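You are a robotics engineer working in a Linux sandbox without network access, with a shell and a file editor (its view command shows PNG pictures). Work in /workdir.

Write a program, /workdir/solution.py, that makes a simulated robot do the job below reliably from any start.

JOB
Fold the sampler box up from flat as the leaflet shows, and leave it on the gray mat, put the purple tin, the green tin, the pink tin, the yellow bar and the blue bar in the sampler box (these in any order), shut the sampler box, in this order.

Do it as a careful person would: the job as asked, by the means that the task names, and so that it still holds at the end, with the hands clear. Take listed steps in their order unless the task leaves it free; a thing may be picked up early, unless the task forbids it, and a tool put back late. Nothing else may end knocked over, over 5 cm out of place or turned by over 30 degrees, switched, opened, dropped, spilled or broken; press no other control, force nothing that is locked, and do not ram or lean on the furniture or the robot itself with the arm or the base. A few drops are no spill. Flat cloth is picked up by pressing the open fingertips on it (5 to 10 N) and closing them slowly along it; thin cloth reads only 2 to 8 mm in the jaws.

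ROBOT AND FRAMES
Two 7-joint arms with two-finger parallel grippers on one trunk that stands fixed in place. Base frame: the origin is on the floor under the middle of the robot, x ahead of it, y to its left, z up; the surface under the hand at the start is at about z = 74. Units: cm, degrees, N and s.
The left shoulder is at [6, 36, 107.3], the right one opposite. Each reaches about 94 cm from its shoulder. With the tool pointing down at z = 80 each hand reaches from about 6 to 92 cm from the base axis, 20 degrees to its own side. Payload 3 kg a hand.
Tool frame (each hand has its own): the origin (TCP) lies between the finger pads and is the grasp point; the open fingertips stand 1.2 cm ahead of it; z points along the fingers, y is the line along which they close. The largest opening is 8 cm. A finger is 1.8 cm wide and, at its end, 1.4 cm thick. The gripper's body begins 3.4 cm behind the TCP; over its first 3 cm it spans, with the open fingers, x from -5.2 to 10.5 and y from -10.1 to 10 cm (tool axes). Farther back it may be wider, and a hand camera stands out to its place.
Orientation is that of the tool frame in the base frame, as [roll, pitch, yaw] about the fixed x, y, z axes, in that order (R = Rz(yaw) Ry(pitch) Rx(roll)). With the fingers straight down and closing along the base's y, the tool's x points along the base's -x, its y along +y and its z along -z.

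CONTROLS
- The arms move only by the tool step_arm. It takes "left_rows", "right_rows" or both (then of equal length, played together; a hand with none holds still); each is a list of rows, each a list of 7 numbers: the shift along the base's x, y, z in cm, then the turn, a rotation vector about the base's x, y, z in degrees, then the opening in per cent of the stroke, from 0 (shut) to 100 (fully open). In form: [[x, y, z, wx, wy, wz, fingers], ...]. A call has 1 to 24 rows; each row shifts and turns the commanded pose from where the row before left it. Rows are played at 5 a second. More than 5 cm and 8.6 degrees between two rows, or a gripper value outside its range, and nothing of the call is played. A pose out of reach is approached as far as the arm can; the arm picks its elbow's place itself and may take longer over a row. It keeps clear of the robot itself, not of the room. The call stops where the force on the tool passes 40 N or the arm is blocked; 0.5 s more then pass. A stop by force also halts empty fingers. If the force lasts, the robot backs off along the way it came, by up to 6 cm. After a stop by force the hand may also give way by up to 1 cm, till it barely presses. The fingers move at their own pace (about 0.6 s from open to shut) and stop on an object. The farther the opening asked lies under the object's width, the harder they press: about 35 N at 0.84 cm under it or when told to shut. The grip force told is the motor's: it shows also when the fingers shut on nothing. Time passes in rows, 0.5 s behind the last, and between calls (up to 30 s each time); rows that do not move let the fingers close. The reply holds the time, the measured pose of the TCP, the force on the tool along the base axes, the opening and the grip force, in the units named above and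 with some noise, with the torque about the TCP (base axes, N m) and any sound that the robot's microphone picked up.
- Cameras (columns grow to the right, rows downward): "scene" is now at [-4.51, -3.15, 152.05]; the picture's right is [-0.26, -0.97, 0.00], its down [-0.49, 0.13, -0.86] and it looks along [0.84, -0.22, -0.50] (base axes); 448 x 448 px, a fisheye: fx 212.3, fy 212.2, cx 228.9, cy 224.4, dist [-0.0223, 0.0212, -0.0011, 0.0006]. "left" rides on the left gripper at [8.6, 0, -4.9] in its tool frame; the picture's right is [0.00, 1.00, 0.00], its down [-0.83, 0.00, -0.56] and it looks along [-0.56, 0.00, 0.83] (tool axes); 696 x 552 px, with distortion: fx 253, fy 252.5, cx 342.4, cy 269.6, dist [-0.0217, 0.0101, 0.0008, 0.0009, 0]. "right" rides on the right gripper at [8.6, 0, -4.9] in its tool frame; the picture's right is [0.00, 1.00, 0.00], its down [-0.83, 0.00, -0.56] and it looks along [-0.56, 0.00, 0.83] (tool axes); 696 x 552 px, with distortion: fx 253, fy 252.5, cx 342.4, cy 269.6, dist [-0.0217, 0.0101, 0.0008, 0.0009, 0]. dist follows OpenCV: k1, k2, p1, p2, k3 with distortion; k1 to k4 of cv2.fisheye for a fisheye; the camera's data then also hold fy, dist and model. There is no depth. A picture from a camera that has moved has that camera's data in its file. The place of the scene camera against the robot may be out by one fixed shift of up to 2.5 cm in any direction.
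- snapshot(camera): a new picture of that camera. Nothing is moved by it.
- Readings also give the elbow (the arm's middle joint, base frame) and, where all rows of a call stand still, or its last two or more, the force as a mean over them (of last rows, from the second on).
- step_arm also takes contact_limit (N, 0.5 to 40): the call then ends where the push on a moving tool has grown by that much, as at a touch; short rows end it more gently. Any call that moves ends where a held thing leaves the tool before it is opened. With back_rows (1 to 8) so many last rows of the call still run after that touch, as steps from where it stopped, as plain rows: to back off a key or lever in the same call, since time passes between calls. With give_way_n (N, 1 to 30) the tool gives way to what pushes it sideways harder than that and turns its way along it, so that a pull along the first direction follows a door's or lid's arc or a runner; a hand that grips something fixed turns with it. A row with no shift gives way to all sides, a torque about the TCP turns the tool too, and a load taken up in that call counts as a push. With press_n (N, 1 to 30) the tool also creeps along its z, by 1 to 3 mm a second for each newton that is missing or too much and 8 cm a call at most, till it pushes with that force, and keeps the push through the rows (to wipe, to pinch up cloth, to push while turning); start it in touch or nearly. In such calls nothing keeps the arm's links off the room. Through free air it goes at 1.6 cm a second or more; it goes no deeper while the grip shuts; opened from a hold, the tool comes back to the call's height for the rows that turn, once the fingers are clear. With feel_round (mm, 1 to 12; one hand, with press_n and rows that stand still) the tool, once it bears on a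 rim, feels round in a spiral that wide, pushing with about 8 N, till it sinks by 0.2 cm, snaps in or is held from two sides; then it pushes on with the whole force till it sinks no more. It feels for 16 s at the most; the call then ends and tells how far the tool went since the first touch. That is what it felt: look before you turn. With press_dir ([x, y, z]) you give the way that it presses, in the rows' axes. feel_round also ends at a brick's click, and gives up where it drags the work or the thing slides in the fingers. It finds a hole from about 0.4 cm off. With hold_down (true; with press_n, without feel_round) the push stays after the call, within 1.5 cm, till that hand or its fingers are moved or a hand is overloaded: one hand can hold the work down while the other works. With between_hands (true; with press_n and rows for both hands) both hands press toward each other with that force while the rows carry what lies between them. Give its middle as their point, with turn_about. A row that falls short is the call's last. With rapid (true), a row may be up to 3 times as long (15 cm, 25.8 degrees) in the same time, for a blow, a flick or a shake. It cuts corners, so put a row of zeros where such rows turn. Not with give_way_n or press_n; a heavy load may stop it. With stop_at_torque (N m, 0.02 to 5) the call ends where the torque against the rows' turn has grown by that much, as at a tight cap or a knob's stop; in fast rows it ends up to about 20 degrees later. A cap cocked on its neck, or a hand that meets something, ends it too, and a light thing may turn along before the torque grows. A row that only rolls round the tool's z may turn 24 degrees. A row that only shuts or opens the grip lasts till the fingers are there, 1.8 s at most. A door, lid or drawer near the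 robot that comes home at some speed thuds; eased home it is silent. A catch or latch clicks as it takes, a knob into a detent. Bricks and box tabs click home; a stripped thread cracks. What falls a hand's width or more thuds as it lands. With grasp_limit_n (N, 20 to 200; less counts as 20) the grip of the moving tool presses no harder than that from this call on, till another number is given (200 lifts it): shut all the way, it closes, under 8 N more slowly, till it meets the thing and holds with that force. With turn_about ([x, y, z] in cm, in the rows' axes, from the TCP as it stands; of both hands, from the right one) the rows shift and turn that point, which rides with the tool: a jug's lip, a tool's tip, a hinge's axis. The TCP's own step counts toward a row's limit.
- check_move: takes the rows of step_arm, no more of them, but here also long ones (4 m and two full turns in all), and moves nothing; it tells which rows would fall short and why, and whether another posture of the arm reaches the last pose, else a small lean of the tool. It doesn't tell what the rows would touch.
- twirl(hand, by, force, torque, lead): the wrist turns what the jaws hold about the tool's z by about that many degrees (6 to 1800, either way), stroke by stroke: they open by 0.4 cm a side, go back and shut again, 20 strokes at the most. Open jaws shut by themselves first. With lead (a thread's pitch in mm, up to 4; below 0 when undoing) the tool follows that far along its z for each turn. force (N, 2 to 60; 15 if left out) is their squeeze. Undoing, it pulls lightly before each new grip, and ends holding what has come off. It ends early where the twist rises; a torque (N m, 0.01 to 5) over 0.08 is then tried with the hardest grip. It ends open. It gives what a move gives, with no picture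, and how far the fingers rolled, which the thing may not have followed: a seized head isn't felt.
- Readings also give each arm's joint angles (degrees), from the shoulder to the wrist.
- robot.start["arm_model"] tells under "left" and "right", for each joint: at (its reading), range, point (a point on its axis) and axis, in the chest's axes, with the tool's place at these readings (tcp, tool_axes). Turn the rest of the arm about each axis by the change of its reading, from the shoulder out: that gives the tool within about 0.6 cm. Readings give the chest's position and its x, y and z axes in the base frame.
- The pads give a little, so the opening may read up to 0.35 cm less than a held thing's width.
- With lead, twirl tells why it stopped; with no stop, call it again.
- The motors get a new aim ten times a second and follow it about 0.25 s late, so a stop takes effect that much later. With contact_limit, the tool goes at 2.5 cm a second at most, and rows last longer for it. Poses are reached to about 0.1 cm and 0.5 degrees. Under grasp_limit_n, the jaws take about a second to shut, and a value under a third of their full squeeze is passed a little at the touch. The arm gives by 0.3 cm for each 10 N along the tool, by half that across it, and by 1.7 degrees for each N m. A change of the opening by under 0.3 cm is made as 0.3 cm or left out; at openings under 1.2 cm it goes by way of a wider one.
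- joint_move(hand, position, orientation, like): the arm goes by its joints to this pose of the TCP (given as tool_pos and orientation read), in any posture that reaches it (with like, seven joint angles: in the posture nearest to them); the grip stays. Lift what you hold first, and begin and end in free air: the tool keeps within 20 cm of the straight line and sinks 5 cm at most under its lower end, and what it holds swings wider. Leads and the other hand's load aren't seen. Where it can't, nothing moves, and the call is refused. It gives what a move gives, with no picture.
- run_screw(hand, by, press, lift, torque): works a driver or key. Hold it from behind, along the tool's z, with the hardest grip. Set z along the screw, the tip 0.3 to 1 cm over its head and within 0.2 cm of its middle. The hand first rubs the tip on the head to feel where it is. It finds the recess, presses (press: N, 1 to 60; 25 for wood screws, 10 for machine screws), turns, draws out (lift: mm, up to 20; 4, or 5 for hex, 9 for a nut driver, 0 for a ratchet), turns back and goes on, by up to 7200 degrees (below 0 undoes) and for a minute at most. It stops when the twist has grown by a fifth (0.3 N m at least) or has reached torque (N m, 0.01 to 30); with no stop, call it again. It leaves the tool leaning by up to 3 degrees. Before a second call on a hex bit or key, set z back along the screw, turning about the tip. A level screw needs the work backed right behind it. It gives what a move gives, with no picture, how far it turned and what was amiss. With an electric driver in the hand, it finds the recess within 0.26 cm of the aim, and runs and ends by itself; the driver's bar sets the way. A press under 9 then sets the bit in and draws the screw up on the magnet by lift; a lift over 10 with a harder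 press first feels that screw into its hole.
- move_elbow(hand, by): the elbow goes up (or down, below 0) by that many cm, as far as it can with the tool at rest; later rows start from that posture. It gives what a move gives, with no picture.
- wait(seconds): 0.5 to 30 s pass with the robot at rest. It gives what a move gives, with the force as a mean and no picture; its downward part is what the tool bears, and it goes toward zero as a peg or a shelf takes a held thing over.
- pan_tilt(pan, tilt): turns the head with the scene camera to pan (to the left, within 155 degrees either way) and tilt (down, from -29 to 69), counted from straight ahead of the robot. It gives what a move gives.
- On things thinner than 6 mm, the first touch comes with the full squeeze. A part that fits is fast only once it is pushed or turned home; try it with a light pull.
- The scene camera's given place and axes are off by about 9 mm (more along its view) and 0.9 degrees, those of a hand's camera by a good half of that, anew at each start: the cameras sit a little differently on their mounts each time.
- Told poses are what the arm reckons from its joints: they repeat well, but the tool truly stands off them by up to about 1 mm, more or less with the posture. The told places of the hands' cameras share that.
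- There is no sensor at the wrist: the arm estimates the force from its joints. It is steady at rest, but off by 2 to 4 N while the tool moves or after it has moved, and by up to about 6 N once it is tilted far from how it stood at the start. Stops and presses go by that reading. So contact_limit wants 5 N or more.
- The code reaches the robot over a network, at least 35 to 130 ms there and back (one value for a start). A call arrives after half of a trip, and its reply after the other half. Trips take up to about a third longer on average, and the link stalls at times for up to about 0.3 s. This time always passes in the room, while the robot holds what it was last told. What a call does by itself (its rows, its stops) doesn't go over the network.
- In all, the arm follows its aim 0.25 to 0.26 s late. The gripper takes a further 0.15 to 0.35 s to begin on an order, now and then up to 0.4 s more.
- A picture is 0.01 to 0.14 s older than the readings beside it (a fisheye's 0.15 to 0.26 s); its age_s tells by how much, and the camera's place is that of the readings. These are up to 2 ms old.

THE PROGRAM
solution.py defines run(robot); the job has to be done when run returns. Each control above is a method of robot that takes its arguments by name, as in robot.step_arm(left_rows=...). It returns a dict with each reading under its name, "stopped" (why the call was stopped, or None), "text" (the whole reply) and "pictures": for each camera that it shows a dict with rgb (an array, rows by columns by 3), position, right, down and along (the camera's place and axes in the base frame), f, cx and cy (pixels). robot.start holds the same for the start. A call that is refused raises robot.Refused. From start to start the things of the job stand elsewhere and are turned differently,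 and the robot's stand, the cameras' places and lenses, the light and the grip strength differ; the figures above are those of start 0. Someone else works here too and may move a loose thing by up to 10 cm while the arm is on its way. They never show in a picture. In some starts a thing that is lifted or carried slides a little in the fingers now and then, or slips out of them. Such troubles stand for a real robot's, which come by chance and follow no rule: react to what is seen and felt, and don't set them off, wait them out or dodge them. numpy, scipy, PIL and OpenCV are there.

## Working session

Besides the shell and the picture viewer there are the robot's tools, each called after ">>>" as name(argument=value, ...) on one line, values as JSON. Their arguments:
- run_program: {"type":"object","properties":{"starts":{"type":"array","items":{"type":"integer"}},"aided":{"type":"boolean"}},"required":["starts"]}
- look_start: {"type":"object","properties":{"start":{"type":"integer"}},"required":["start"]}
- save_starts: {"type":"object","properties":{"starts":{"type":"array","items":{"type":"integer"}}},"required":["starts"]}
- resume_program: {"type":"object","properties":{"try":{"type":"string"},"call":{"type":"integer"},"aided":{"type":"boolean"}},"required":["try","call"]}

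Start 0 reads:
clock: 0.0
left_tool_pos: [52.91, 35.5, 102.45]
left_orientation: [-180.0, 0.0, -179.9]
left_contact_force: [0.0, 0.0, 0.0]
left_torque: [0.0, 0.0, 0.0]
left_finger_gap: 8.0
left_gripper_force: 0.1
left_joint angles: [0.7, -10.1, -0.1, 137.4, 0.0, 52.7, 0.7]
left_elbow: [8.61, 36.01, 139.88]
right_tool_pos: [64.0, -11.13, 103.11]
right_orientation: [180.0, 0.1, -179.9]
right_contact_force: [0.0, 0.0, 0.0]
right_torque: [0.0, 0.0, 0.0]
right_finger_gap: 8.0
right_gripper_force: 0.1
right_joint angles: [18.7, 16.2, 4.9, 103.1, -1.7, 60.7, 24.2]
right_elbow: [21.61, -29.9, 135.29]
chest position: [-0.01, 0.01, 107.31]
chest axes: [[1.0, 0.0004, 0.0], [-0.0004, 1.0, 0.0], [0.0, 0.0, 1.0]]
head pan, tilt: [-14.8, 30.1]
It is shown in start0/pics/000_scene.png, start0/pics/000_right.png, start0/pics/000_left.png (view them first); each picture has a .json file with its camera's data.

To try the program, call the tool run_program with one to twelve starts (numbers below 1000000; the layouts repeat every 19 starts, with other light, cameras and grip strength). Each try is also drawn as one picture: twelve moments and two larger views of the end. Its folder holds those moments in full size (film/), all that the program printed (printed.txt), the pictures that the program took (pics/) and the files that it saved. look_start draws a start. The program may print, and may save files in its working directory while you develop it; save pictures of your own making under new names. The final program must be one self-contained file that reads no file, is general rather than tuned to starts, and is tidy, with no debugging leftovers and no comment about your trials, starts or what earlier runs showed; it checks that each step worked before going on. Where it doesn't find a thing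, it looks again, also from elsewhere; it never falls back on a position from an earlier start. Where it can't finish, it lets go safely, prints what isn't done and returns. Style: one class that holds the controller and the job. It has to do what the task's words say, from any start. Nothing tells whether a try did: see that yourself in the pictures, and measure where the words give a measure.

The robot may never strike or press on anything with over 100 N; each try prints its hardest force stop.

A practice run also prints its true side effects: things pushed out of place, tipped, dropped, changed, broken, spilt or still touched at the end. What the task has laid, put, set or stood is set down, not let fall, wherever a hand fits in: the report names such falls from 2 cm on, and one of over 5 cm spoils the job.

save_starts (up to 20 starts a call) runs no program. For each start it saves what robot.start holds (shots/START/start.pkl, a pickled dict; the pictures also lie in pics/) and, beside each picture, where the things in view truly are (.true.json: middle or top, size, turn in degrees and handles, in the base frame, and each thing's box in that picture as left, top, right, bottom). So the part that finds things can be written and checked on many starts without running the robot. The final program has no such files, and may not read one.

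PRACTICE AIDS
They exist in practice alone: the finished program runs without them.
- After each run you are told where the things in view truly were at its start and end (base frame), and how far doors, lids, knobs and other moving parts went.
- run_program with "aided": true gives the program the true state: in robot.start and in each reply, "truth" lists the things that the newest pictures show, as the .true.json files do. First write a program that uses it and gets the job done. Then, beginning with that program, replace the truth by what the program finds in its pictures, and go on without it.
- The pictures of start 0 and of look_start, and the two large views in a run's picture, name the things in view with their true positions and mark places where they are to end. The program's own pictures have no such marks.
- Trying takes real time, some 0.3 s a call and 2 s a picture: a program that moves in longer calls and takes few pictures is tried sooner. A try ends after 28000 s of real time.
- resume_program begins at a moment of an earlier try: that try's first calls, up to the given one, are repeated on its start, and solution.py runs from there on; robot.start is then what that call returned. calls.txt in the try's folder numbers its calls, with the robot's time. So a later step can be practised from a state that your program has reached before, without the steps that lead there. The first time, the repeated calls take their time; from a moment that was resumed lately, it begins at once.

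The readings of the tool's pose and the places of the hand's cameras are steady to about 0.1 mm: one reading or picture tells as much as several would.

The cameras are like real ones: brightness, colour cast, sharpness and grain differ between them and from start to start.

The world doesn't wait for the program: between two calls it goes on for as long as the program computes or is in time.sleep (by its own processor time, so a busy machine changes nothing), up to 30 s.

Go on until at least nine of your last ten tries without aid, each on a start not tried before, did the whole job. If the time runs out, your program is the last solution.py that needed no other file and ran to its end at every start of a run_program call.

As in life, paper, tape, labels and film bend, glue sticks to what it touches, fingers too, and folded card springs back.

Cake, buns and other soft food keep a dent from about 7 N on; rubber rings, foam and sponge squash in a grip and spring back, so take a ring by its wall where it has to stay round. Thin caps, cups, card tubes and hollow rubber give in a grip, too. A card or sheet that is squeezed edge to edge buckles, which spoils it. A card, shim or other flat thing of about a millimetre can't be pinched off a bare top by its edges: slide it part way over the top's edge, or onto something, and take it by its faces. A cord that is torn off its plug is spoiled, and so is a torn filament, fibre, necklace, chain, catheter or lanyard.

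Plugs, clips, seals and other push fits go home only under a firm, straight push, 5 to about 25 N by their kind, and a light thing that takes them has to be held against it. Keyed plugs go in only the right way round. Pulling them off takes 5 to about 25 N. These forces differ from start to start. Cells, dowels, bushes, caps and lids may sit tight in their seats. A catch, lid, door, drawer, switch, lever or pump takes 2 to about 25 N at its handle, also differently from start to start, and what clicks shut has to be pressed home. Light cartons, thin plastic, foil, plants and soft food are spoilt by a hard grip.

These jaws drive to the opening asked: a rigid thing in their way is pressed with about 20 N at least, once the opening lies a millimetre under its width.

```bash
cd /workdir; ls -laR . | head -50; cat start0/pics/*.json; nproc; free -g; python3 -c "import cv2, scipy, numpy; print(cv2.__version__, scipy.__version__, numpy.__version__)"
```

```text
.:
total 16
drwxr-xr-x  4 agent agent 4096 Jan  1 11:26 .
drwxr-xr-x 22 root  root  4096 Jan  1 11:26 ..
drwxr-xr-x  2 agent agent 4096 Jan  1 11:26 pics
drwxr-xr-x  3 agent agent 4096 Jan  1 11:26 start0

./pics:
total 8
drwxr-xr-x 2 agent agent 4096 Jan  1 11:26 .
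drwxr-xr-x 4 agent agent 4096 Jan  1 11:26 ..

./start0:
total 12
drwxr-xr-x 3 agent agent 4096 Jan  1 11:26 .
drwxr-xr-x 4 agent agent 4096 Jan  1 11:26 ..
drwxr-xr-x 2 agent agent 4096 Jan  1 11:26 pics

./start0/pics:
total 1224
drwxr-xr-x 2 agent agent   4096 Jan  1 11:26 .
drwxr-xr-x 3 agent agent   4096 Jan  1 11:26 ..
-rw-r--r-- 1 agent agent    268 Jan  1  1970 000_left.json
-rw-r--r-- 1 agent agent 469204 Jan  1  1970 000_left.png
-rw-r--r-- 1 agent agent    273 Jan  1  1970 000_right.json
-rw-r--r-- 1 agent agent 481163 Jan  1  1970 000_right.png
-rw-r--r-- 1 agent agent    270 Jan  1  1970 000_scene.json
-rw-r--r-- 1 agent agent 275564 Jan  1  1970 000_scene.png
{"position": [44.36, 35.54, 107.41], "right": [-0.0005, 1.0, 0.0], "down": [0.8269, 0.0005, 0.5624], "along": [0.5624, 0.0003, -0.8269], "f": 253.0, "cx": 342.4, "cy": 269.6, "fy": 252.5, "dist": [-0.0217, 0.0101, 0.0008, 0.0009, 0], "model": "radial", "age_s": 0.046}{"position": [55.43, -10.99, 108.08], "right": [-0.0005, 1.0, -0.0001], "down": [0.8256, 0.0005, 0.5643], "along": [0.5643, 0.0003, -0.8256], "f": 253.0, "cx": 342.4, "cy": 269.6, "fy": 252.5, "dist": [-0.0217, 0.0101, 0.0008, 0.0009, 0], "model": "radial", "age_s": 0.015}{"position": [-4.51, -3.15, 152.05], "right": [-0.255, -0.9669, 0.0], "down": [-0.4854, 0.128, -0.8649], "along": [0.8363, -0.2206, -0.502], "f": 212.3, "cx": 228.9, "cy": 224.4, "fy": 212.2, "dist": [-0.0223, 0.0212, -0.0011, 0.0006], "model": "fisheye", "age_s": 0.22}2
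               total        used        free      shared  buff/cache   available
Mem:               3           0           3           0           0           3
Swap:              0           0           0
4.12.0 1.16.1 2.3.5
```

View /workdir/start0/pics/000_scene.png

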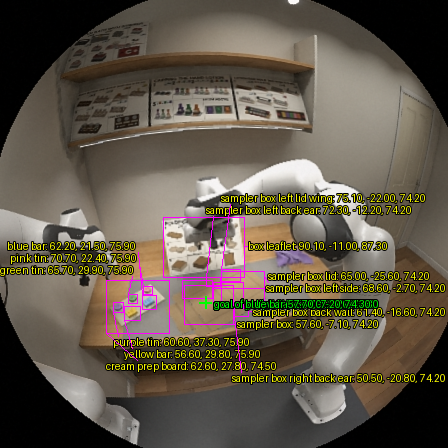

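View /workdir/start0/pics/000_right.png

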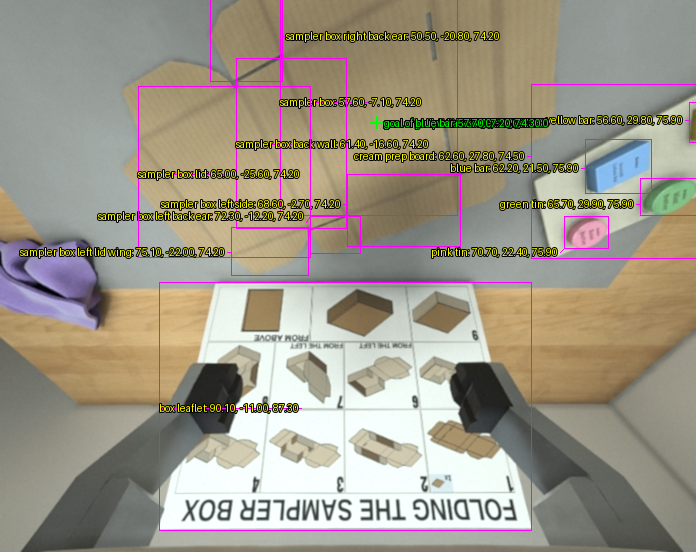

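View /workdir/start0/pics/000_left.png

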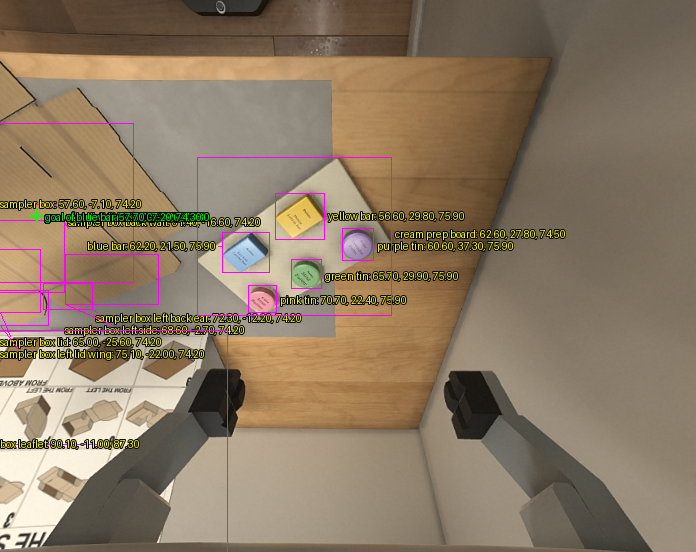

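>>> save_starts(starts=[0,1,2,3,4,5,6,7,8,9,10,11,12,13,14,15,16,17,18])

```text
shots/0: start.pkl, pics/000_scene.true.json, pics/000_right.true.json, pics/000_left.true.json
shots/1: start.pkl, pics/000_scene.true.json, pics/000_right.true.json, pics/000_left.true.json
shots/2: start.pkl, pics/000_scene.true.json, pics/000_right.true.json, pics/000_left.true.json
shots/3: start.pkl, pics/000_scene.true.json, pics/000_right.true.json, pics/000_left.true.json
shots/4: start.pkl, pics/000_scene.true.json, pics/000_right.true.json, pics/000_left.true.json
shots/5: start.pkl, pics/000_scene.true.json, pics/000_right.true.json, pics/000_left.true.json
shots/6: start.pkl, pics/000_scene.true.json, pics/000_right.true.json, pics/000_left.true.json
shots/7: start.pkl, pics/000_scene.true.json, pics/000_right.true.json, pics/000_left.true.json
shots/8: start.pkl, pics/000_scene.true.json, pics/000_right.true.json, pics/000_left.true.json
shots/9: start.pkl, pics/000_scene.true.json, pics/000_right.true.json, pics/000_left.true.json
shots/10: start.pkl, pics/000_scene.true.json, pics/000_right.true.json, pics/000_left.true.json
shots/11: start.pkl, pics/000_scene.true.json, pics/000_right.true.json, pics/000_left.true.json
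shots/12: start.pkl, pics/000_scene.true.json, pics/000_right.true.json, pics/000_left.true.json
shots/13: start.pkl, pics/000_scene.true.json, pics/000_right.true.json, pics/000_left.true.json
shots/14: start.pkl, pics/000_scene.true.json, pics/000_right.true.json, pics/000_left.true.json
shots/15: start.pkl, pics/000_scene.true.json, pics/000_right.true.json, pics/000_left.true.json
shots/16: start.pkl, pics/000_scene.true.json, pics/000_right.true.json, pics/000_left.true.json
shots/17: start.pkl, pics/000_scene.true.json, pics/000_right.true.json, pics/000_left.true.json
shots/18: start.pkl, pics/000_scene.true.json, pics/000_right.true.json, pics/000_left.true.json
```

```bash
cd /workdir; ls shots/0 shots/0/pics; cat shots/0/pics/000_scene.true.json; echo; python3 -c "
import pickle
d=pickle.load(open('shots/0/start.pkl','rb'))
for k,v in d.items():
    if k=='pictures':
        for c,p in v.items(): print(c,{a:(b if a!='rgb' else b.shape) for a,b in p.items()})
    else: print(k,':',v)
"
```

```text
shots/0:
pics
start.pkl

shots/0/pics:
000_left.json
000_left.png
000_left.true.json
000_right.json
000_right.png
000_right.true.json
000_scene.json
000_scene.png
000_scene.true.json
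{"time_s": 0.0, "things": [{"name": "sampler box", "centre": [57.6, -7.1, 74.2], "size": [18.2, 15.1, 0.2], "yaw": -158.0, "tilt": 0, "foot_top_z": [74.0, 74.3], "box": [184, 285, 233, 324]}, {"name": "gray mat", "top": [62.1, -11.0, 74.0], "size": [89.0, 39.0], "yaw": -90.0}, {"name": "purple tin", "centre": [60.6, 37.3, 75.9], "size": [4.2, 4.2, 1.8], "yaw": 34.0, "tilt": 0, "foot_top_z": [75.0, 76.8], "box": [113, 302, 123, 312]}, {"name": "sampler box inside", "top": [57.7, -7.2, 74.3], "size": [15.6, 11.6], "yaw": -158.0}, {"name": "green tin", "centre": [65.7, 29.9, 75.9], "size": [4.2, 4.2, 1.8], "yaw": 34.0, "tilt": 0, "foot_top_z": [75.0, 76.8], "box": [128, 294, 137, 303]}, {"name": "pink tin", "centre": [70.7, 22.4, 75.9], "size": [4.2, 4.2, 1.8], "yaw": 34.0, "tilt": 0, "foot_top_z": [75.0, 76.8], "box": [143, 286, 152, 294]}, {"name": "yellow bar", "centre": [56.6, 29.8, 75.9], "size": [3.6, 5.2, 1.8], "yaw": 34.0, "tilt": 0, "foot_top_z": [75.0, 76.8], "box": [124, 306, 140, 320]}, {"name": "blue bar", "centre": [62.2, 21.5, 75.9], "size": [3.6, 5.2, 1.8], "yaw": 34.0, "tilt": 0, "foot_top_z": [75.0, 76.8], "box": [142, 295, 156, 309]}, {"name": "sampler box back wall", "centre": [61.4, -16.6, 74.2], "moves": "turns", "axis": [-0.93, -0.37, 0.0], "pivot": [60.4, -14.1, 74.2], "now": -0.0, "shut_open": [90.0, 0.0], "box": [213, 282, 243, 308]}, {"name": "sampler box left back ear", "centre": [72.3, -12.2, 74.2], "handles": [[72.1, -14.6, 74.2]], "moves": "turns", "axis": [-0.93, -0.37, 0.0], "pivot": [71.3, -9.5, 74.2], "now": 0.0, "shut_open": [90.0, 0.0], "box": [206, 277, 220, 286]}, {"name": "sampler box left side", "centre": [68.6, -2.7, 74.2], "moves": "turns", "axis": [0.37, -0.93, 0.0], "pivot": [66.1, -3.7, 74.2], "now": 0.0, "shut_open": [90.0, 0.0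], "box": [182, 280, 212, 298]}, {"name": "cream prep board", "centre": [62.6, 27.8, 74.5], "size": [14.0, 26.0, 1.0], "yaw": 34.0, "tilt": 0, "foot_top_z": [74.0, 75.0], "box": [106, 280, 169, 333]}, {"name": "sampler box lid", "centre": [65.0, -25.6, 74.2], "moves": "turns", "axis": [-0.93, -0.37, 0.0], "pivot": [62.4, -19.0, 74.2], "now": 0.0, "shut_open": [90.0, 0.0], "box": [221, 271, 264, 303]}, {"name": "box leaflet", "centre": [90.1, -11.0, 87.3], "size": [42.0, 19.3, 26.5], "yaw": -90.0, "tilt": 0, "foot_top_z": [74.0, 100.6], "box": [163, 217, 244, 277]}, {"name": "sampler box left lid wing", "centre": [75.1, -22.0, 74.2], "handles": [[77.1, -22.5, 74.2]], "moves": "turns", "axis": [0.37, -0.93, 0.0], "pivot": [73.1, -22.4, 74.2], "now": 0.0, "shut_open": [90.0, 0.0], "box": [221, 269, 240, 281]}, {"name": "sampler box right back ear", "centre": [50.5, -20.8, 74.2], "handles": [[51.7, -22.7, 74.2]], "moves": "turns", "axis": [-0.93, -0.37, 0.0], "pivot": [49.3, -18.2, 74.2], "now": 0.0, "shut_open": [90.0, 0.0], "box": [234, 304, 248, 316]}]}
stopped : None
text : clock: 0.0
left_tool_pos: [52.91, 35.5, 102.45]
left_orientation: [-180.0, 0.0, -179.9]
left_contact_force: [0.0, 0.0, 0.0]
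left_torque: [0.0, 0.0, 0.0]
left_finger_gap: 8.0
left_gripper_force: 0.1
left_joint angles: [0.7, -10.1, -0.1, 137.4, 0.0, 52.7, 0.7]
left_elbow: [8.61, 36.01, 139.88]
right_tool_pos: [64.0, -11.13, 103.11]
right_orientation: [180.0, 0.1, -179.9]
right_contact_force: [0.0, 0.0, 0.0]
right_torque: [0.0, 0.0, 0.0]
right_finger_gap: 8.0
right_gripper_force: 0.1
right_joint angles: [18.7, 16.2, 4.9, 103.1, -1.7, 60.7, 24.2]
right_elbow: [21.61, -29.9, 135.29]
chest position: [-0.01, 0.01, 107.31]
chest axes: [[1.0, 0.0004, 0.0], [-0.0004, 1.0, 0.0], [0.0, 0.0, 1.0]]
head pan, tilt: [-14.8, 30.1]
clock : 0.0
left_tool_pos : [52.91, 35.5, 102.45]
left_orientation : [-180.0, 0.0, -179.9]
left_contact_force : [0.0, 0.0, 0.0]
left_torque : [0.0, 0.0, 0.0]
left_finger_gap : 8.0
left_gripper_force : 0.1
left_joint angles : [0.7, -10.1, -0.1, 137.4, 0.0, 52.7, 0.7]
left_elbow : [8.61, 36.01, 139.88]
right_tool_pos : [64.0, -11.13, 103.11]
right_orientation : [180.0, 0.1, -179.9]
right_contact_force : [0.0, 0.0, 0.0]
right_torque : [0.0, 0.0, 0.0]
right_finger_gap : 8.0
right_gripper_force : 0.1
right_joint angles : [18.7, 16.2, 4.9, 103.1, -1.7, 60.7, 24.2]
right_elbow : [21.61, -29.9, 135.29]
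chest position : [-0.01, 0.01, 107.31]
chest axes : [[1.0, 0.0004, 0.0], [-0.0004, 1.0, 0.0], [0.0, 0.0, 1.0]]
head pan, tilt : [-14.8, 30.1]
scene {'position': array([ -4.51,  -3.15, 152.05]), 'right': array([-0.255 , -0.9669,  0.    ]), 'down': array([-0.4854,  0.128 , -0.8649]), 'along': array([ 0.8363, -0.2206, -0.502 ]), 'f': 212.3, 'cx': 228.9, 'cy': 224.4, 'fy': 212.2, 'dist': array([-0.0223,  0.0212, -0.0011,  0.0006]), 'model': 'fisheye', 'age_s': 0.22, 'rgb': (448, 448, 3)}
right {'position': array([ 55.43, -10.99, 108.08]), 'right': array([-5.e-04,  1.e+00, -1.e-04]), 'down': array([8.256e-01, 5.000e-04, 5.643e-01]), 'along': array([ 5.643e-01,  3.000e-04, -8.256e-01]), 'f': 253.0, 'cx': 342.4, 'cy': 269.6, 'fy': 252.5, 'dist': array([-0.0217,  0.0101,  0.0008,  0.0009,  0.    ]), 'model': 'radial', 'age_s': 0.015, 'rgb': (552, 696, 3)}
left {'position': array([ 44.36,  35.54, 107.41]), 'right': array([-5.e-04,  1.e+00,  0.e+00]), 'down': array([8.269e-01, 5.000e-04, 5.624e-01]), 'along': array([ 5.624e-01,  3.000e-04, -8.269e-01]), 'f': 253.0, 'cx': 342.4, 'cy': 269.6, 'fy': 252.5, 'dist': array([-0.0217,  0.0101,  0.0008,  0.0009,  0.    ]), 'model': 'radial', 'age_s': 0.046, 'rgb': (552, 696, 3)}
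arm_model : {'left': {'at': [0.69, -10.11, -0.05, 137.39, 0.01, 52.75, 0.68], 'range': [[-164.0, 164.0], [-99.0, 99.0], [-164.0, 164.0], [6.0, 174.0], [-164.0, 164.0], [-33.0, 179.0], [-209.0, 119.0]], 'point': [[6.0, 36.0, 0.0], [6.0, 36.0, 0.0], [0.45, 36.07, 31.11], [8.58, 35.98, 32.56], [44.13, 35.58, 15.86], [44.13, 35.58, 15.86], [52.92, 35.48, 5.16]], 'axis': [[0.0, 0.0, -1.0], [0.0121, 0.9999, 0.0], [0.1755, -0.0021, -0.9845], [0.0111, 0.9999, -0.0002], [-0.7957, 0.009, 0.6057], [0.011, 0.9999, -0.0003], [0.0004, 0.0003, 1.0]], 'slides': [False, False, False, False, False, False, False], 'tcp': [52.92, 35.47, -4.84], 'tool_axes': [[-1.0, -0.0009, 0.0004], [-0.0009, 1.0, -0.0003], [-0.0004, -0.0003, -1.0]]}, 'right': {'at': [18.73, 16.24, 4.94, 103.05, -1.68, 60.68, 24.25], 'range': [[-164.0, 164.0], [-99.0, 99.0], [-164.0, 164.0], [6.0, 174.0], [-164.0, 164.0], [-33.0, 179.0], [-209.0, 119.0]], 'point': [[6.0, -36.0, 0.0], [6.0, -36.0, 0.0], [14.37, -33.16, 30.34], [21.61, -29.96, 28.04], [55.94, -14.75, 16.49], [55.94, -14.75, 16.49], [63.98, -11.14, 5.81]], 'axis': [[0.0, 0.0, 1.0], [-0.3211, 0.9471, 0.0], [0.2648, 0.0898, 0.9601], [-0.3982, 0.917, 0.0241], [0.7958, 0.3584, -0.4882], [-0.4114, 0.9115, -0.0015], [0.0021, -0.0007, -1.0]], 'slides': [False, False, False, False, False, False, False], 'tcp': [64.0, -11.14, -4.19], 'tool_axes': [[-1.0, -0.0007, -0.0021], [-0.0007, 1.0, -0.0007], [0.0021, -0.0007, -1.0]]}}
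```

View /workdir/shots/0/pics/000_right.png

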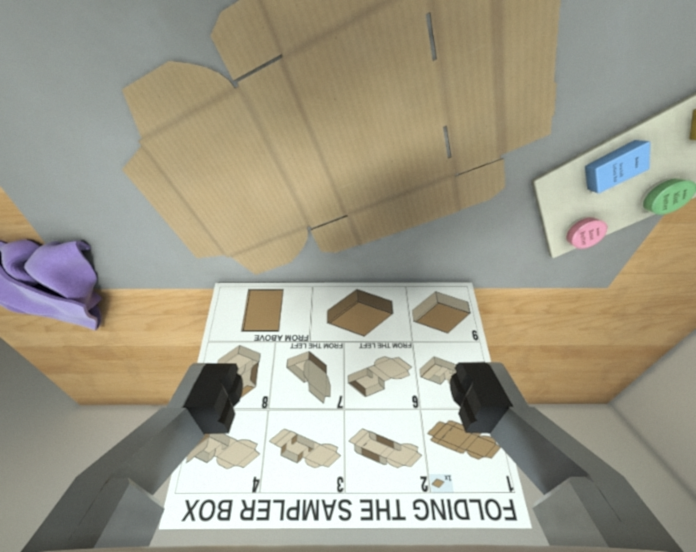

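```bash
cd /workdir; cat > summ.py <<'E'
import json,glob,pickle
for s in range(19):
    T={}
    for c in ['scene','right','left']:
        for t in json.load(open(f'shots/{s}/pics/000_{c}.true.json'))['things']: T[t['name']]=t
    d=pickle.load(open(f'shots/{s}/start.pkl','rb'))
    print('==',s,d['left_tool_pos'],d['right_tool_pos'],d['head pan, tilt'],d['chest position'])
    for n,t in T.items():
        if 'moves' in t: continue
        print('   ',n,t.get('centre',t.get('top')),t.get('size'),t.get('yaw'))
E
python3 summ.py; python3 -c "
import cv2,numpy as np
ims=[cv2.imread(f'shots/{s}/pics/000_scene.png') for s in range(19)]+[np.zeros((448,448,3),np.uint8)]
cv2.imwrite('pics/sheet.png',np.vstack([np.hstack([i[130:400,20:428] for i in ims[r*4:r*4+4]]) for r in range(5)]))"
```

```text
== 0 [52.91, 35.5, 102.45] [64.0, -11.13, 103.11] [-14.8, 30.1] [-0.01, 0.01, 107.31]
    sampler box [57.6, -7.1, 74.2] [18.2, 15.1, 0.2] -158.0
    gray mat [62.1, -11.0, 74.0] [89.0, 39.0] -90.0
    purple tin [60.6, 37.3, 75.9] [4.2, 4.2, 1.8] 34.0
    sampler box inside [57.7, -7.2, 74.3] [15.6, 11.6] -158.0
    green tin [65.7, 29.9, 75.9] [4.2, 4.2, 1.8] 34.0
    pink tin [70.7, 22.4, 75.9] [4.2, 4.2, 1.8] 34.0
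    yellow bar [56.6, 29.8, 75.9] [3.6, 5.2, 1.8] 34.0
    blue bar [62.2, 21.5, 75.9] [3.6, 5.2, 1.8] 34.0
    cream prep board [62.6, 27.8, 74.5] [14.0, 26.0, 1.0] 34.0
    box leaflet [90.1, -11.0, 87.3] [42.0, 19.3, 26.5] -90.0
== 1 [49.4, 24.61, 99.73] [65.61, -10.56, 103.96] [-9.2, 43.4] [0.01, -0.01, 107.3]
    sampler box [63.4, -13.1, 74.2] [18.2, 15.1, 0.2] -176.0
    gray mat [62.1, -11.0, 74.0] [89.0, 39.0] -90.0
    purple tin [78.3, 31.3, 75.9] [4.2, 4.2, 1.8] -42.0
    sampler box inside [63.4, -13.3, 74.3] [15.6, 11.6] -176.0
    green tin [72.2, 24.6, 75.9] [4.2, 4.2, 1.8] -42.0
    pink tin [66.1, 18.0, 75.9] [4.2, 4.2, 1.8] -42.0
    yellow bar [70.0, 33.5, 75.9] [3.6, 5.2, 1.8] -42.0
    blue bar [63.2, 26.1, 75.9] [3.6, 5.2, 1.8] -42.0
    box leaflet [90.1, -11.0, 87.3] [42.0, 19.3, 26.5] -90.0
    cream prep board [69.5, 27.1, 74.5] [14.0, 26.0, 1.0] -42.0
== 2 [48.48, 49.51, 107.88] [65.94, -12.39, 101.94] [-2.3, 53.1] [-0.0, 0.01, 107.32]
    sampler box [63.7, -1.6, 74.2] [18.2, 15.1, 0.2] 172.0
    gray mat [62.1, -1.0, 74.0] [89.0, 39.0] -90.0
    purple tin [74.1, 40.3, 75.9] [4.2, 4.2, 1.8] -54.0
    sampler box inside [63.7, -1.7, 74.3] [15.6, 11.6] 172.0
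    green tin [66.8, 34.9, 75.9] [4.2, 4.2, 1.8] -54.0
    pink tin [59.6, 29.6, 75.9] [4.2, 4.2, 1.8] -54.0
    yellow bar [66.4, 44.0, 75.9] [3.6, 5.2, 1.8] -54.0
    blue bar [58.3, 38.1, 75.9] [3.6, 5.2, 1.8] -54.0
    box leaflet [90.1, -1.0, 87.3] [42.0, 19.3, 26.5] -90.0
== 3 [54.54, 43.19, 103.82] [66.09, -14.85, 103.65] [-23.4, 40.8] [-0.01, -0.0, 107.31]
    sampler box [52.3, -12.8, 74.2] [18.2, 15.1, 0.2] -179.0
    gray mat [52.1, -6.0, 74.0] [89.0, 39.0] -90.0
    purple tin [62.1, 22.3, 75.9] [4.2, 4.2, 1.8] -172.0
    sampler box inside [52.3, -12.9, 74.3] [15.6, 11.6] -179.0
    green tin [60.9, 31.2, 75.9] [4.2, 4.2, 1.8] -172.0
    pink tin [59.6, 40.1, 75.9] [4.2, 4.2, 1.8] -172.0
    yellow bar [69.1, 27.3, 75.9] [3.6, 5.2, 1.8] -172.0
    blue bar [67.7, 37.2, 75.9] [3.6, 5.2, 1.8] -172.0
    box leaflet [80.1, -6.0, 87.3] [42.0, 19.3, 26.5] -90.0
    cream prep board [64.5, 31.7, 74.5] [14.0, 26.0, 1.0] -172.0
== 4 [51.39, 38.95, 100.93] [40.72, -5.41, 105.84] [-7.8, 57.8] [0.0, 0.01, 107.3]
    sampler box [51.2, -7.1, 74.2] [18.2, 15.1, 0.2] 152.0
    gray mat [52.1, -1.0, 74.0] [89.0, 39.0] -90.0
    purple tin [51.0, 32.4, 75.9] [4.2, 4.2, 1.8] 132.0
    sampler box inside [51.1, -7.3, 74.3] [15.6, 11.6] 152.0
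    green tin [57.7, 38.4, 75.9] [4.2, 4.2, 1.8] 132.0
    pink tin [64.5, 44.4, 75.9] [4.2, 4.2, 1.8] 132.0
    yellow bar [59.0, 29.4, 75.9] [3.6, 5.2, 1.8] 132.0
    blue bar [66.5, 36.0, 75.9] [3.6, 5.2, 1.8] 132.0
    cream prep board [60.2, 35.6, 74.5] [14.0, 26.0, 1.0] 132.0
== 5 [43.74, 31.04, 107.44] [62.65, -18.7, 103.29] [-19.5, 68.8] [-0.0, 0.02, 107.3]
    sampler box [56.4, -6.2, 74.2] [18.2, 15.1, 0.2] -155.0
    gray mat [62.1, -11.0, 74.0] [89.0, 39.0] -90.0
    purple tin [63.0, 32.2, 75.9] [4.2, 4.2, 1.8] 75.0
    sampler box inside [56.4, -6.4, 74.3] [15.6, 11.6] -155.0
    green tin [71.7, 29.8, 75.9] [4.2, 4.2, 1.8] 75.0
    pink tin [80.4, 27.5, 75.9] [4.2, 4.2, 1.8] 75.0
    yellow bar [64.9, 23.8, 75.9] [3.6, 5.2, 1.8] 75.0
    blue bar [74.6, 21.2, 75.9] [3.6, 5.2, 1.8] 75.0
== 6 [55.25, 31.48, 100.16] [40.67, -5.51, 106.69] [13.6, 49.8] [0.0, 0.01, 107.3]
    sampler box [60.6, -7.9, 74.2] [18.2, 15.1, 0.2] 153.0
    gray mat [62.1, -6.0, 74.0] [89.0, 39.0] -90.0
    purple tin [67.1, 24.2, 75.9] [4.2, 4.2, 1.8] 172.0
    sampler box inside [60.5, -8.0, 74.3] [15.6, 11.6] 153.0
    green tin [68.3, 33.2, 75.9] [4.2, 4.2, 1.8] 172.0
    pink tin [69.6, 42.1, 75.9] [4.2, 4.2, 1.8] 172.0
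    yellow bar [75.2, 27.2, 75.9] [3.6, 5.2, 1.8] 172.0
    blue bar [76.5, 37.1, 75.9] [3.6, 5.2, 1.8] 172.0
    cream prep board [72.0, 32.6, 74.5] [14.0, 26.0, 1.0] 172.0
== 7 [53.92, 33.31, 102.06] [56.77, -14.95, 99.74] [-8.3, 53.7] [0.0, -0.02, 107.29]
    sampler box [57.2, -8.2, 74.2] [18.2, 15.1, 0.2] -160.0
    gray mat [62.1, -11.0, 74.0] [89.0, 39.0] -90.0
    purple tin [64.5, 22.4, 75.9] [4.2, 4.2, 1.8] -104.0
    sampler box inside [57.3, -8.3, 74.3] [15.6, 11.6] -160.0
    green tin [55.8, 24.6, 75.9] [4.2, 4.2, 1.8] -104.0
    pink tin [47.1, 26.8, 75.9] [4.2, 4.2, 1.8] -104.0
    yellow bar [62.5, 30.8, 75.9] [3.6, 5.2, 1.8] -104.0
    blue bar [52.8, 33.2, 75.9] [3.6, 5.2, 1.8] -104.0
    cream prep board [56.7, 28.2, 74.5] [14.0, 26.0, 1.0] -104.0
== 8 [51.56, 34.12, 102.28] [56.75, -11.38, 101.39] [-0.2, 40.1] [-0.01, 0.01, 107.29]
    sampler box [58.5, -7.8, 74.2] [18.2, 15.1, 0.2] 174.0
    gray mat [57.1, -6.0, 74.0] [89.0, 39.0] -90.0
    purple tin [58.8, 23.8, 75.9] [4.2, 4.2, 1.8] -125.0
    sampler box inside [58.5, -7.9, 74.3] [15.6, 11.6] 174.0
    green tin [51.4, 29.0, 75.9] [4.2, 4.2, 1.8] -125.0
    pink tin [44.1, 34.1, 75.9] [4.2, 4.2, 1.8] -125.0
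    yellow bar [59.9, 32.3, 75.9] [3.6, 5.2, 1.8] -125.0
    blue bar [51.7, 38.0, 75.9] [3.6, 5.2, 1.8] -125.0
    cream prep board [53.6, 32.0, 74.5] [14.0, 26.0, 1.0] -125.0
== 9 [53.1, 32.7, 101.68] [60.37, -13.07, 103.75] [4.5, 32.2] [-0.01, -0.01, 107.3]
    sampler box [55.9, -10.7, 74.2] [18.2, 15.1, 0.2] -165.0
    gray mat [62.1, -11.0, 74.0] [89.0, 39.0] -90.0
    purple tin [68.4, 33.4, 75.9] [4.2, 4.2, 1.8] -27.0
    sampler box inside [56.0, -10.8, 74.3] [15.6, 11.6] -165.0
    green tin [64.2, 25.4, 75.9] [4.2, 4.2, 1.8] -27.0
    pink tin [60.1, 17.4, 75.9] [4.2, 4.2, 1.8] -27.0
    yellow bar [59.8, 33.3, 75.9] [3.6, 5.2, 1.8] -27.0
    blue bar [55.2, 24.5, 75.9] [3.6, 5.2, 1.8] -27.0
    cream prep board [60.9, 27.1, 74.5] [14.0, 26.0, 1.0] -27.0
== 10 [55.39, 27.61, 107.97] [55.88, -17.83, 106.39] [-8.6, 51.1] [0.01, -0.0, 107.32]
    sampler box [58.9, -17.3, 74.2] [18.2, 15.1, 0.2] -155.0
    gray mat [62.1, -11.0, 74.0] [89.0, 39.0] -90.0
    purple tin [63.0, 24.7, 75.9] [4.2, 4.2, 1.8] 111.0
    sampler box inside [58.9, -17.4, 74.3] [15.6, 11.6] -155.0
    green tin [71.4, 28.0, 75.9] [4.2, 4.2, 1.8] 111.0
    pink tin [79.8, 31.2, 75.9] [4.2, 4.2, 1.8] 111.0
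    yellow bar [69.5, 19.1, 75.9] [3.6, 5.2, 1.8] 111.0
    blue bar [78.8, 22.7, 75.9] [3.6, 5.2, 1.8] 111.0
== 11 [46.47, 38.16, 103.83] [40.86, -4.68, 106.55] [-19.9, 36.1] [0.02, 0.0, 107.3]
    sampler box [50.0, -8.2, 74.2] [18.2, 15.1, 0.2] 169.0
    gray mat [52.1, -11.0, 74.0] [89.0, 39.0] -90.0
    purple tin [48.4, 17.7, 75.9] [4.2, 4.2, 1.8] -141.0
    sampler box inside [50.0, -8.3, 74.3] [15.6, 11.6] 169.0
    green tin [42.8, 24.8, 75.9] [4.2, 4.2, 1.8] -141.0
    pink tin [37.2, 31.8, 75.9] [4.2, 4.2, 1.8] -141.0
    yellow bar [51.8, 25.6, 75.9] [3.6, 5.2, 1.8] -141.0
    blue bar [45.6, 33.4, 75.9] [3.6, 5.2, 1.8] -141.0
    cream prep board [45.7, 27.1, 74.5] [14.0, 26.0, 1.0] -141.0
== 12 [40.96, 33.62, 100.2] [48.34, -3.57, 106.88] [19.8, 48.1] [0.01, 0.02, 107.31]
    sampler box [63.9, -7.5, 74.2] [18.2, 15.1, 0.2] 154.0
    gray mat [67.1, -1.0, 74.0] [89.0, 39.0] -90.0
    purple tin [62.6, 33.2, 75.9] [4.2, 4.2, 1.8] 136.0
    sampler box inside [63.8, -7.6, 74.3] [15.6, 11.6] 154.0
    green tin [68.8, 39.7, 75.9] [4.2, 4.2, 1.8] 136.0
    pink tin [75.1, 46.2, 75.9] [4.2, 4.2, 1.8] 136.0
    yellow bar [70.9, 30.8, 75.9] [3.6, 5.2, 1.8] 136.0
    blue bar [77.8, 38.0, 75.9] [3.6, 5.2, 1.8] 136.0
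== 13 [57.47, 36.96, 99.74] [65.08, -21.05, 100.75] [12.6, 52.4] [-0.0, 0.0, 107.31]
    sampler box [48.4, -10.4, 74.2] [18.2, 15.1, 0.2] 170.0
    gray mat [52.1, -11.0, 74.0] [89.0, 39.0] -90.0
    purple tin [56.9, 32.3, 75.9] [4.2, 4.2, 1.8] 70.0
    sampler box inside [48.4, -10.6, 74.3] [15.6, 11.6] 170.0
    green tin [65.3, 29.2, 75.9] [4.2, 4.2, 1.8] 70.0
    pink tin [73.8, 26.2, 75.9] [4.2, 4.2, 1.8] 70.0
    yellow bar [58.1, 23.8, 75.9] [3.6, 5.2, 1.8] 70.0
    blue bar [67.5, 20.4, 75.9] [3.6, 5.2, 1.8] 70.0
    box leaflet [80.1, -11.0, 87.3] [42.0, 19.3, 26.5] -90.0
    cream prep board [64.1, 25.7, 74.5] [14.0, 26.0, 1.0] 70.0
== 14 [39.67, 34.98, 98.24] [51.22, -9.88, 100.86] [-14.0, 55.9] [0.0, 0.01, 107.29]
    sampler box [56.4, -2.6, 74.2] [18.2, 15.1, 0.2] -165.0
    gray mat [57.1, -6.0, 74.0] [89.0, 39.0] -90.0
    purple tin [54.8, 36.3, 75.9] [4.2, 4.2, 1.8] 80.0
    sampler box inside [56.4, -2.7, 74.3] [15.6, 11.6] -165.0
    green tin [63.7, 34.7, 75.9] [4.2, 4.2, 1.8] 80.0
    pink tin [72.5, 33.0, 75.9] [4.2, 4.2, 1.8] 80.0
    yellow bar [57.4, 28.1, 75.9] [3.6, 5.2, 1.8] 80.0
    blue bar [67.2, 26.3, 75.9] [3.6, 5.2, 1.8] 80.0
== 15 [53.8, 23.86, 98.86] [65.6, -18.77, 99.05] [-24.1, 68.8] [-0.01, 0.01, 107.3]
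    sampler box [59.2, -16.1, 74.2] [18.2, 15.1, 0.2] -171.0
    gray mat [57.1, -11.0, 74.0] [89.0, 39.0] -90.0
    purple tin [60.4, 15.4, 75.9] [4.2, 4.2, 1.8] -115.0
    sampler box inside [59.2, -16.3, 74.3] [15.6, 11.6] -171.0
    green tin [52.3, 19.3, 75.9] [4.2, 4.2, 1.8] -115.0
    pink tin [44.1, 23.1, 75.9] [4.2, 4.2, 1.8] -115.0
    yellow bar [60.0, 24.0, 75.9] [3.6, 5.2, 1.8] -115.0
    blue bar [51.0, 28.3, 75.9] [3.6, 5.2, 1.8] -115.0
    cream prep board [53.8, 22.6, 74.5] [14.0, 26.0, 1.0] -115.0
    box leaflet [85.1, -11.0, 87.3] [42.0, 19.3, 26.5] -90.0
== 16 [48.19, 37.44, 101.97] [61.99, -16.55, 98.71] [2.7, 57.1] [-0.0, -0.02, 107.31]
    sampler box [60.3, -7.4, 74.2] [18.2, 15.1, 0.2] -164.0
    gray mat [67.1, -6.0, 74.0] [89.0, 39.0] -90.0
    purple tin [73.9, 38.8, 75.9] [4.2, 4.2, 1.8] -10.0
    sampler box inside [60.4, -7.5, 74.3] [15.6, 11.6] -164.0
    green tin [72.3, 29.9, 75.9] [4.2, 4.2, 1.8] -10.0
    pink tin [70.7, 21.1, 75.9] [4.2, 4.2, 1.8] -10.0
    yellow bar [65.7, 36.2, 75.9] [3.6, 5.2, 1.8] -10.0
    blue bar [63.9, 26.4, 75.9] [3.6, 5.2, 1.8] -10.0
== 17 [49.02, 28.31, 104.55] [55.02, -16.3, 97.5] [3.5, 53.4] [0.01, 0.01, 107.3]
    sampler box [59.0, -12.3, 74.2] [18.2, 15.1, 0.2] -173.0
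    gray mat [57.1, -11.0, 74.0] [89.0, 39.0] -90.0
    purple tin [53.9, 22.3, 75.9] [4.2, 4.2, 1.8] 129.0
    sampler box inside [59.0, -12.4, 74.3] [15.6, 11.6] -173.0
    green tin [61.0, 27.9, 75.9] [4.2, 4.2, 1.8] 129.0
    pink tin [68.0, 33.5, 75.9] [4.2, 4.2, 1.8] 129.0
    yellow bar [61.8, 18.9, 75.9] [3.6, 5.2, 1.8] 129.0
    blue bar [69.6, 25.1, 75.9] [3.6, 5.2, 1.8] 129.0
== 18 [56.9, 37.91, 103.6] [48.03, -6.98, 98.79] [-19.5, 54.7] [0.01, -0.0, 107.31]
    sampler box [60.6, -6.0, 74.2] [18.2, 15.1, 0.2] -173.0
    gray mat [62.1, -11.0, 74.0] [89.0, 39.0] -90.0
    purple tin [57.4, 36.3, 75.9] [4.2, 4.2, 1.8] 1.0
    sampler box inside [60.6, -6.1, 74.3] [15.6, 11.6] -173.0
    green tin [57.6, 27.3, 75.9] [4.2, 4.2, 1.8] 1.0
    pink tin [57.8, 18.3, 75.9] [4.2, 4.2, 1.8] 1.0
    yellow bar [49.9, 32.1, 75.9] [3.6, 5.2, 1.8] 1.0
    blue bar [50.1, 22.1, 75.9] [3.6, 5.2, 1.8] 1.0
    cream prep board [53.9, 27.2, 74.5] [14.0, 26.0, 1.0] 1.0
```

View /workdir/pics/sheet.png

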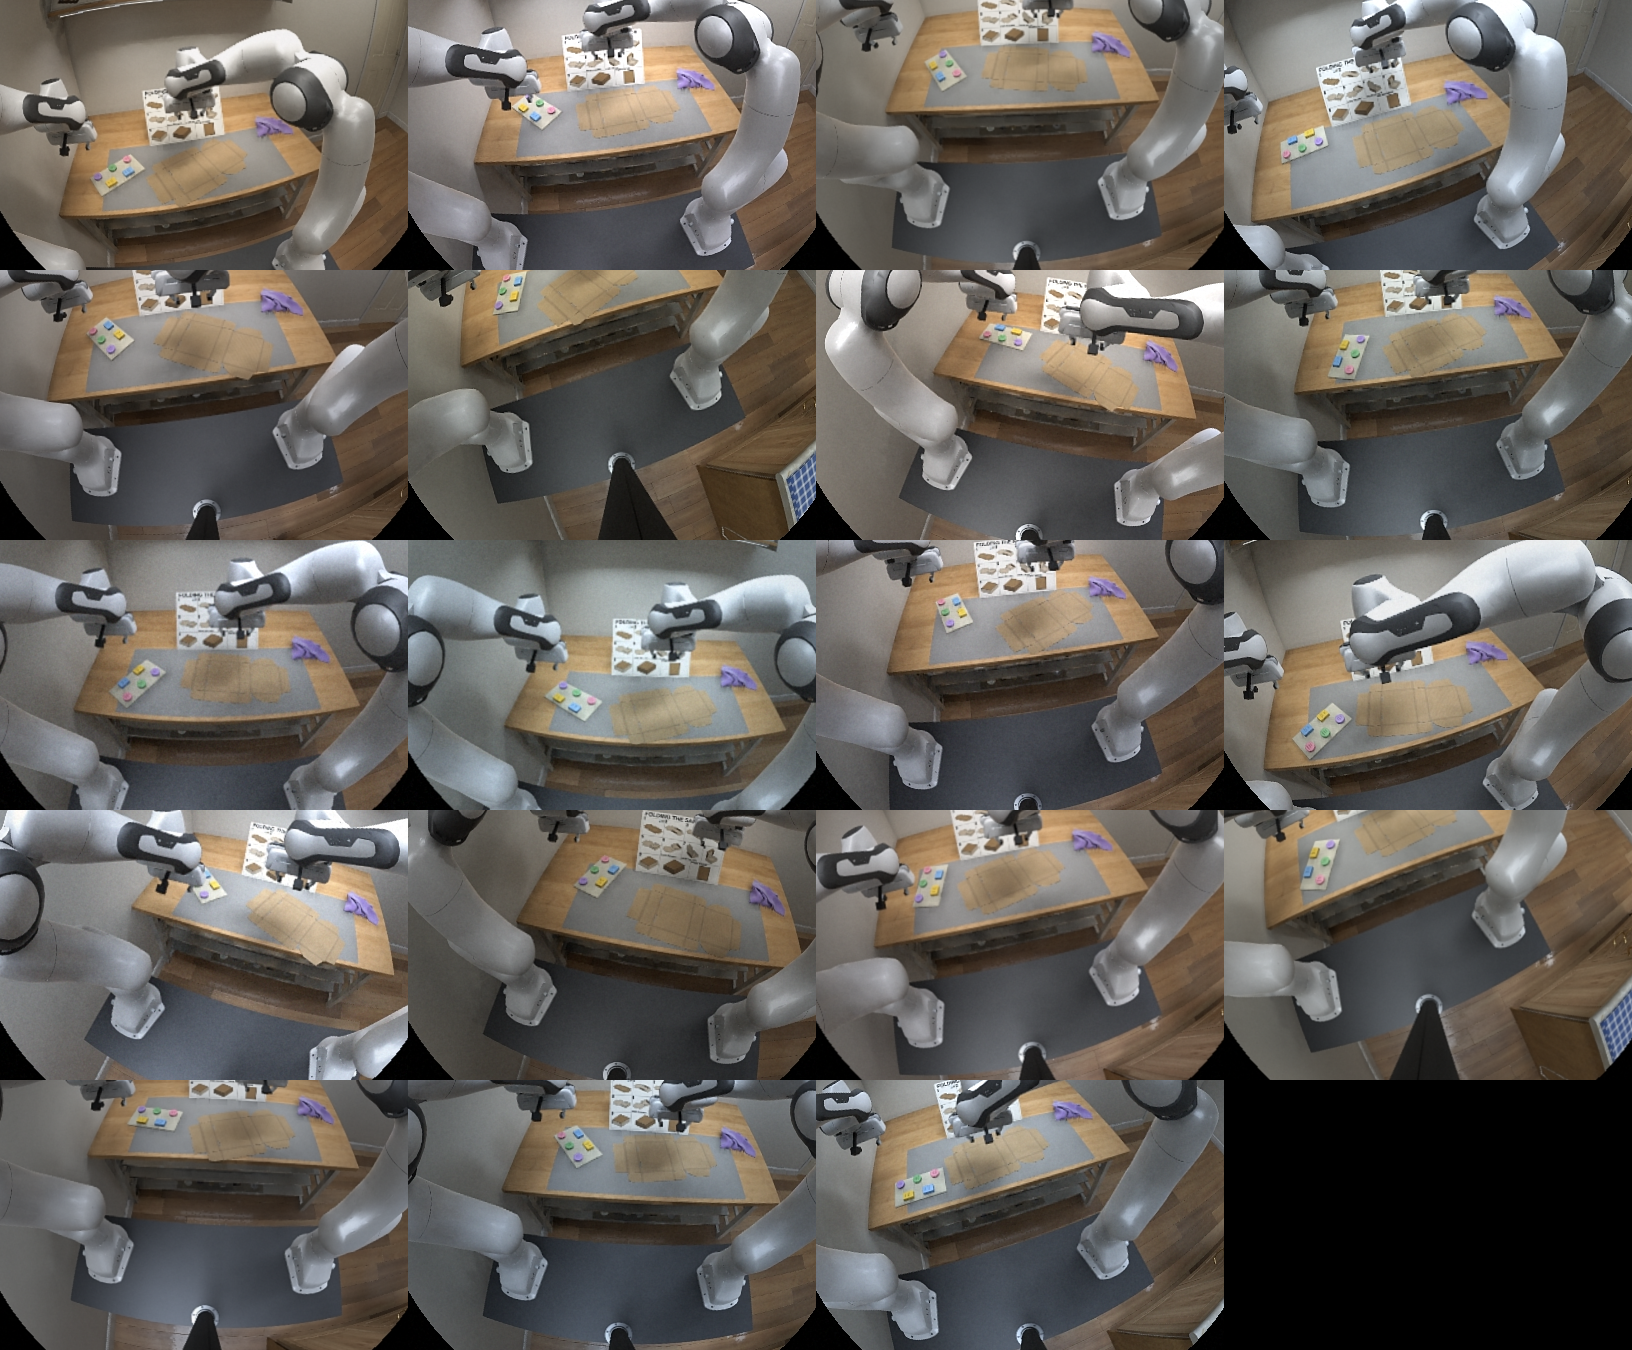

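```bash
cd /workdir; cat > summ2.py <<'E'
import json,glob,pickle,numpy as np,collections
A=collections.defaultdict(list)
for s in range(19):
    T={}
    for c in ['scene','right','left']:
        for t in json.load(open(f'shots/{s}/pics/000_{c}.true.json'))['things']: T[t['name']]=t
    b=T['sampler box']; y=np.radians(b['yaw']); R=np.array([[np.cos(y),-np.sin(y),0],[np.sin(y),np.cos(y),0],[0,0,1]])
    c=np.array(b['centre'])
    for n,t in T.items():
        if 'moves' in t:
            h=R.T@(np.array(t['handles'][0])-c) if 'handles' in t else np.zeros(3)*np.nan
            A[n].append(np.r_[R.T@(np.array(t['centre'])-c),R.T@(np.array(t['pivot'])-c),R.T@np.array(t['axis']),h,t['now'],t['shut_open']])
        elif 'inside' in n: A[n].append(R.T@(np.array(t['top'])-c))
        elif n not in A: A[n]=[]
np.set_printoptions(precision=2,suppress=True,linewidth=200)
for n,v in A.items():
    if len(v): print(n,len(v),np.mean(v,0))
    else: print(n)
E
python3 summ2.py
```

```text
sampler box
gray mat
purple tin
sampler box inside 19 [-0.    0.13  0.1 ]
green tin
pink tin
yellow bar
blue bar
sampler box back wall 19 [ 0.02 10.2   0.    0.02  7.56  0.    1.   -0.    0.     nan   nan   nan  0.   90.    0.  ]
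sampler box left back ear 11 [-11.72  10.18   0.   -11.8    7.29   0.     1.    -0.     0.   -10.64  12.37   0.     0.    90.     0.  ]
sampler box left side 13 [-11.77   0.     0.    -9.13   0.01   0.    -0.     1.     0.      nan    nan    nan   0.    90.     0.  ]
cream prep board
sampler box lid 10 [ 0.05 19.94  0.    0.04 12.81  0.    1.   -0.    0.     nan   nan   nan  0.   90.    0.  ]
box leaflet
sampler box left lid wing 7 [-10.73  20.28   0.    -8.71  19.98   0.    -0.     1.     0.   -12.42  21.57   0.     0.    90.     0.  ]
sampler box right back ear 15 [11.76 10.12  0.   11.82  7.23  0.    1.   -0.    0.   11.34 12.32  0.    0.   90.    0.  ]
sampler box front wall 12 [  0.02 -10.2    0.     0.02  -7.56   0.    -1.     0.     0.      nan    nan    nan   0.    90.     0.  ]
sampler box wall top 8 [  0.04 -13.11   0.     0.05 -12.8    0.    -1.    -0.     0.      nan    nan    nan   0.    90.     0.  ]
sampler box left front ear 5 [-11.72 -10.18   0.   -11.83  -7.26   0.    -1.     0.     0.   -10.68 -12.46   0.     0.    90.     0.  ]
sampler box inner wall 5 [  0.04 -15.99   0.     0.03 -13.37   0.    -1.    -0.     0.     0.03 -17.77   0.     0.    90.     0.  ]
sampler box right lid wing 8 [10.75 20.28  0.    8.74 19.97  0.    0.   -1.    0.   12.45 21.54  0.    0.   90.    0.  ]
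sampler box right side 12 [11.78 -0.06  0.    9.14 -0.03  0.   -0.   -1.    0.     nan   nan   nan  0.   90.    0.  ]
sampler box right front ear 8 [ 11.77 -10.18   0.    11.82  -7.26   0.    -1.    -0.     0.    11.34 -12.48   0.     0.    90.     0.  ]
sampler box lid flap 1 [-0.04 29.26  0.   -0.07 27.06  0.    1.01  0.01  0.    0.01 30.78  0.    0.   90.    0.  ]
```

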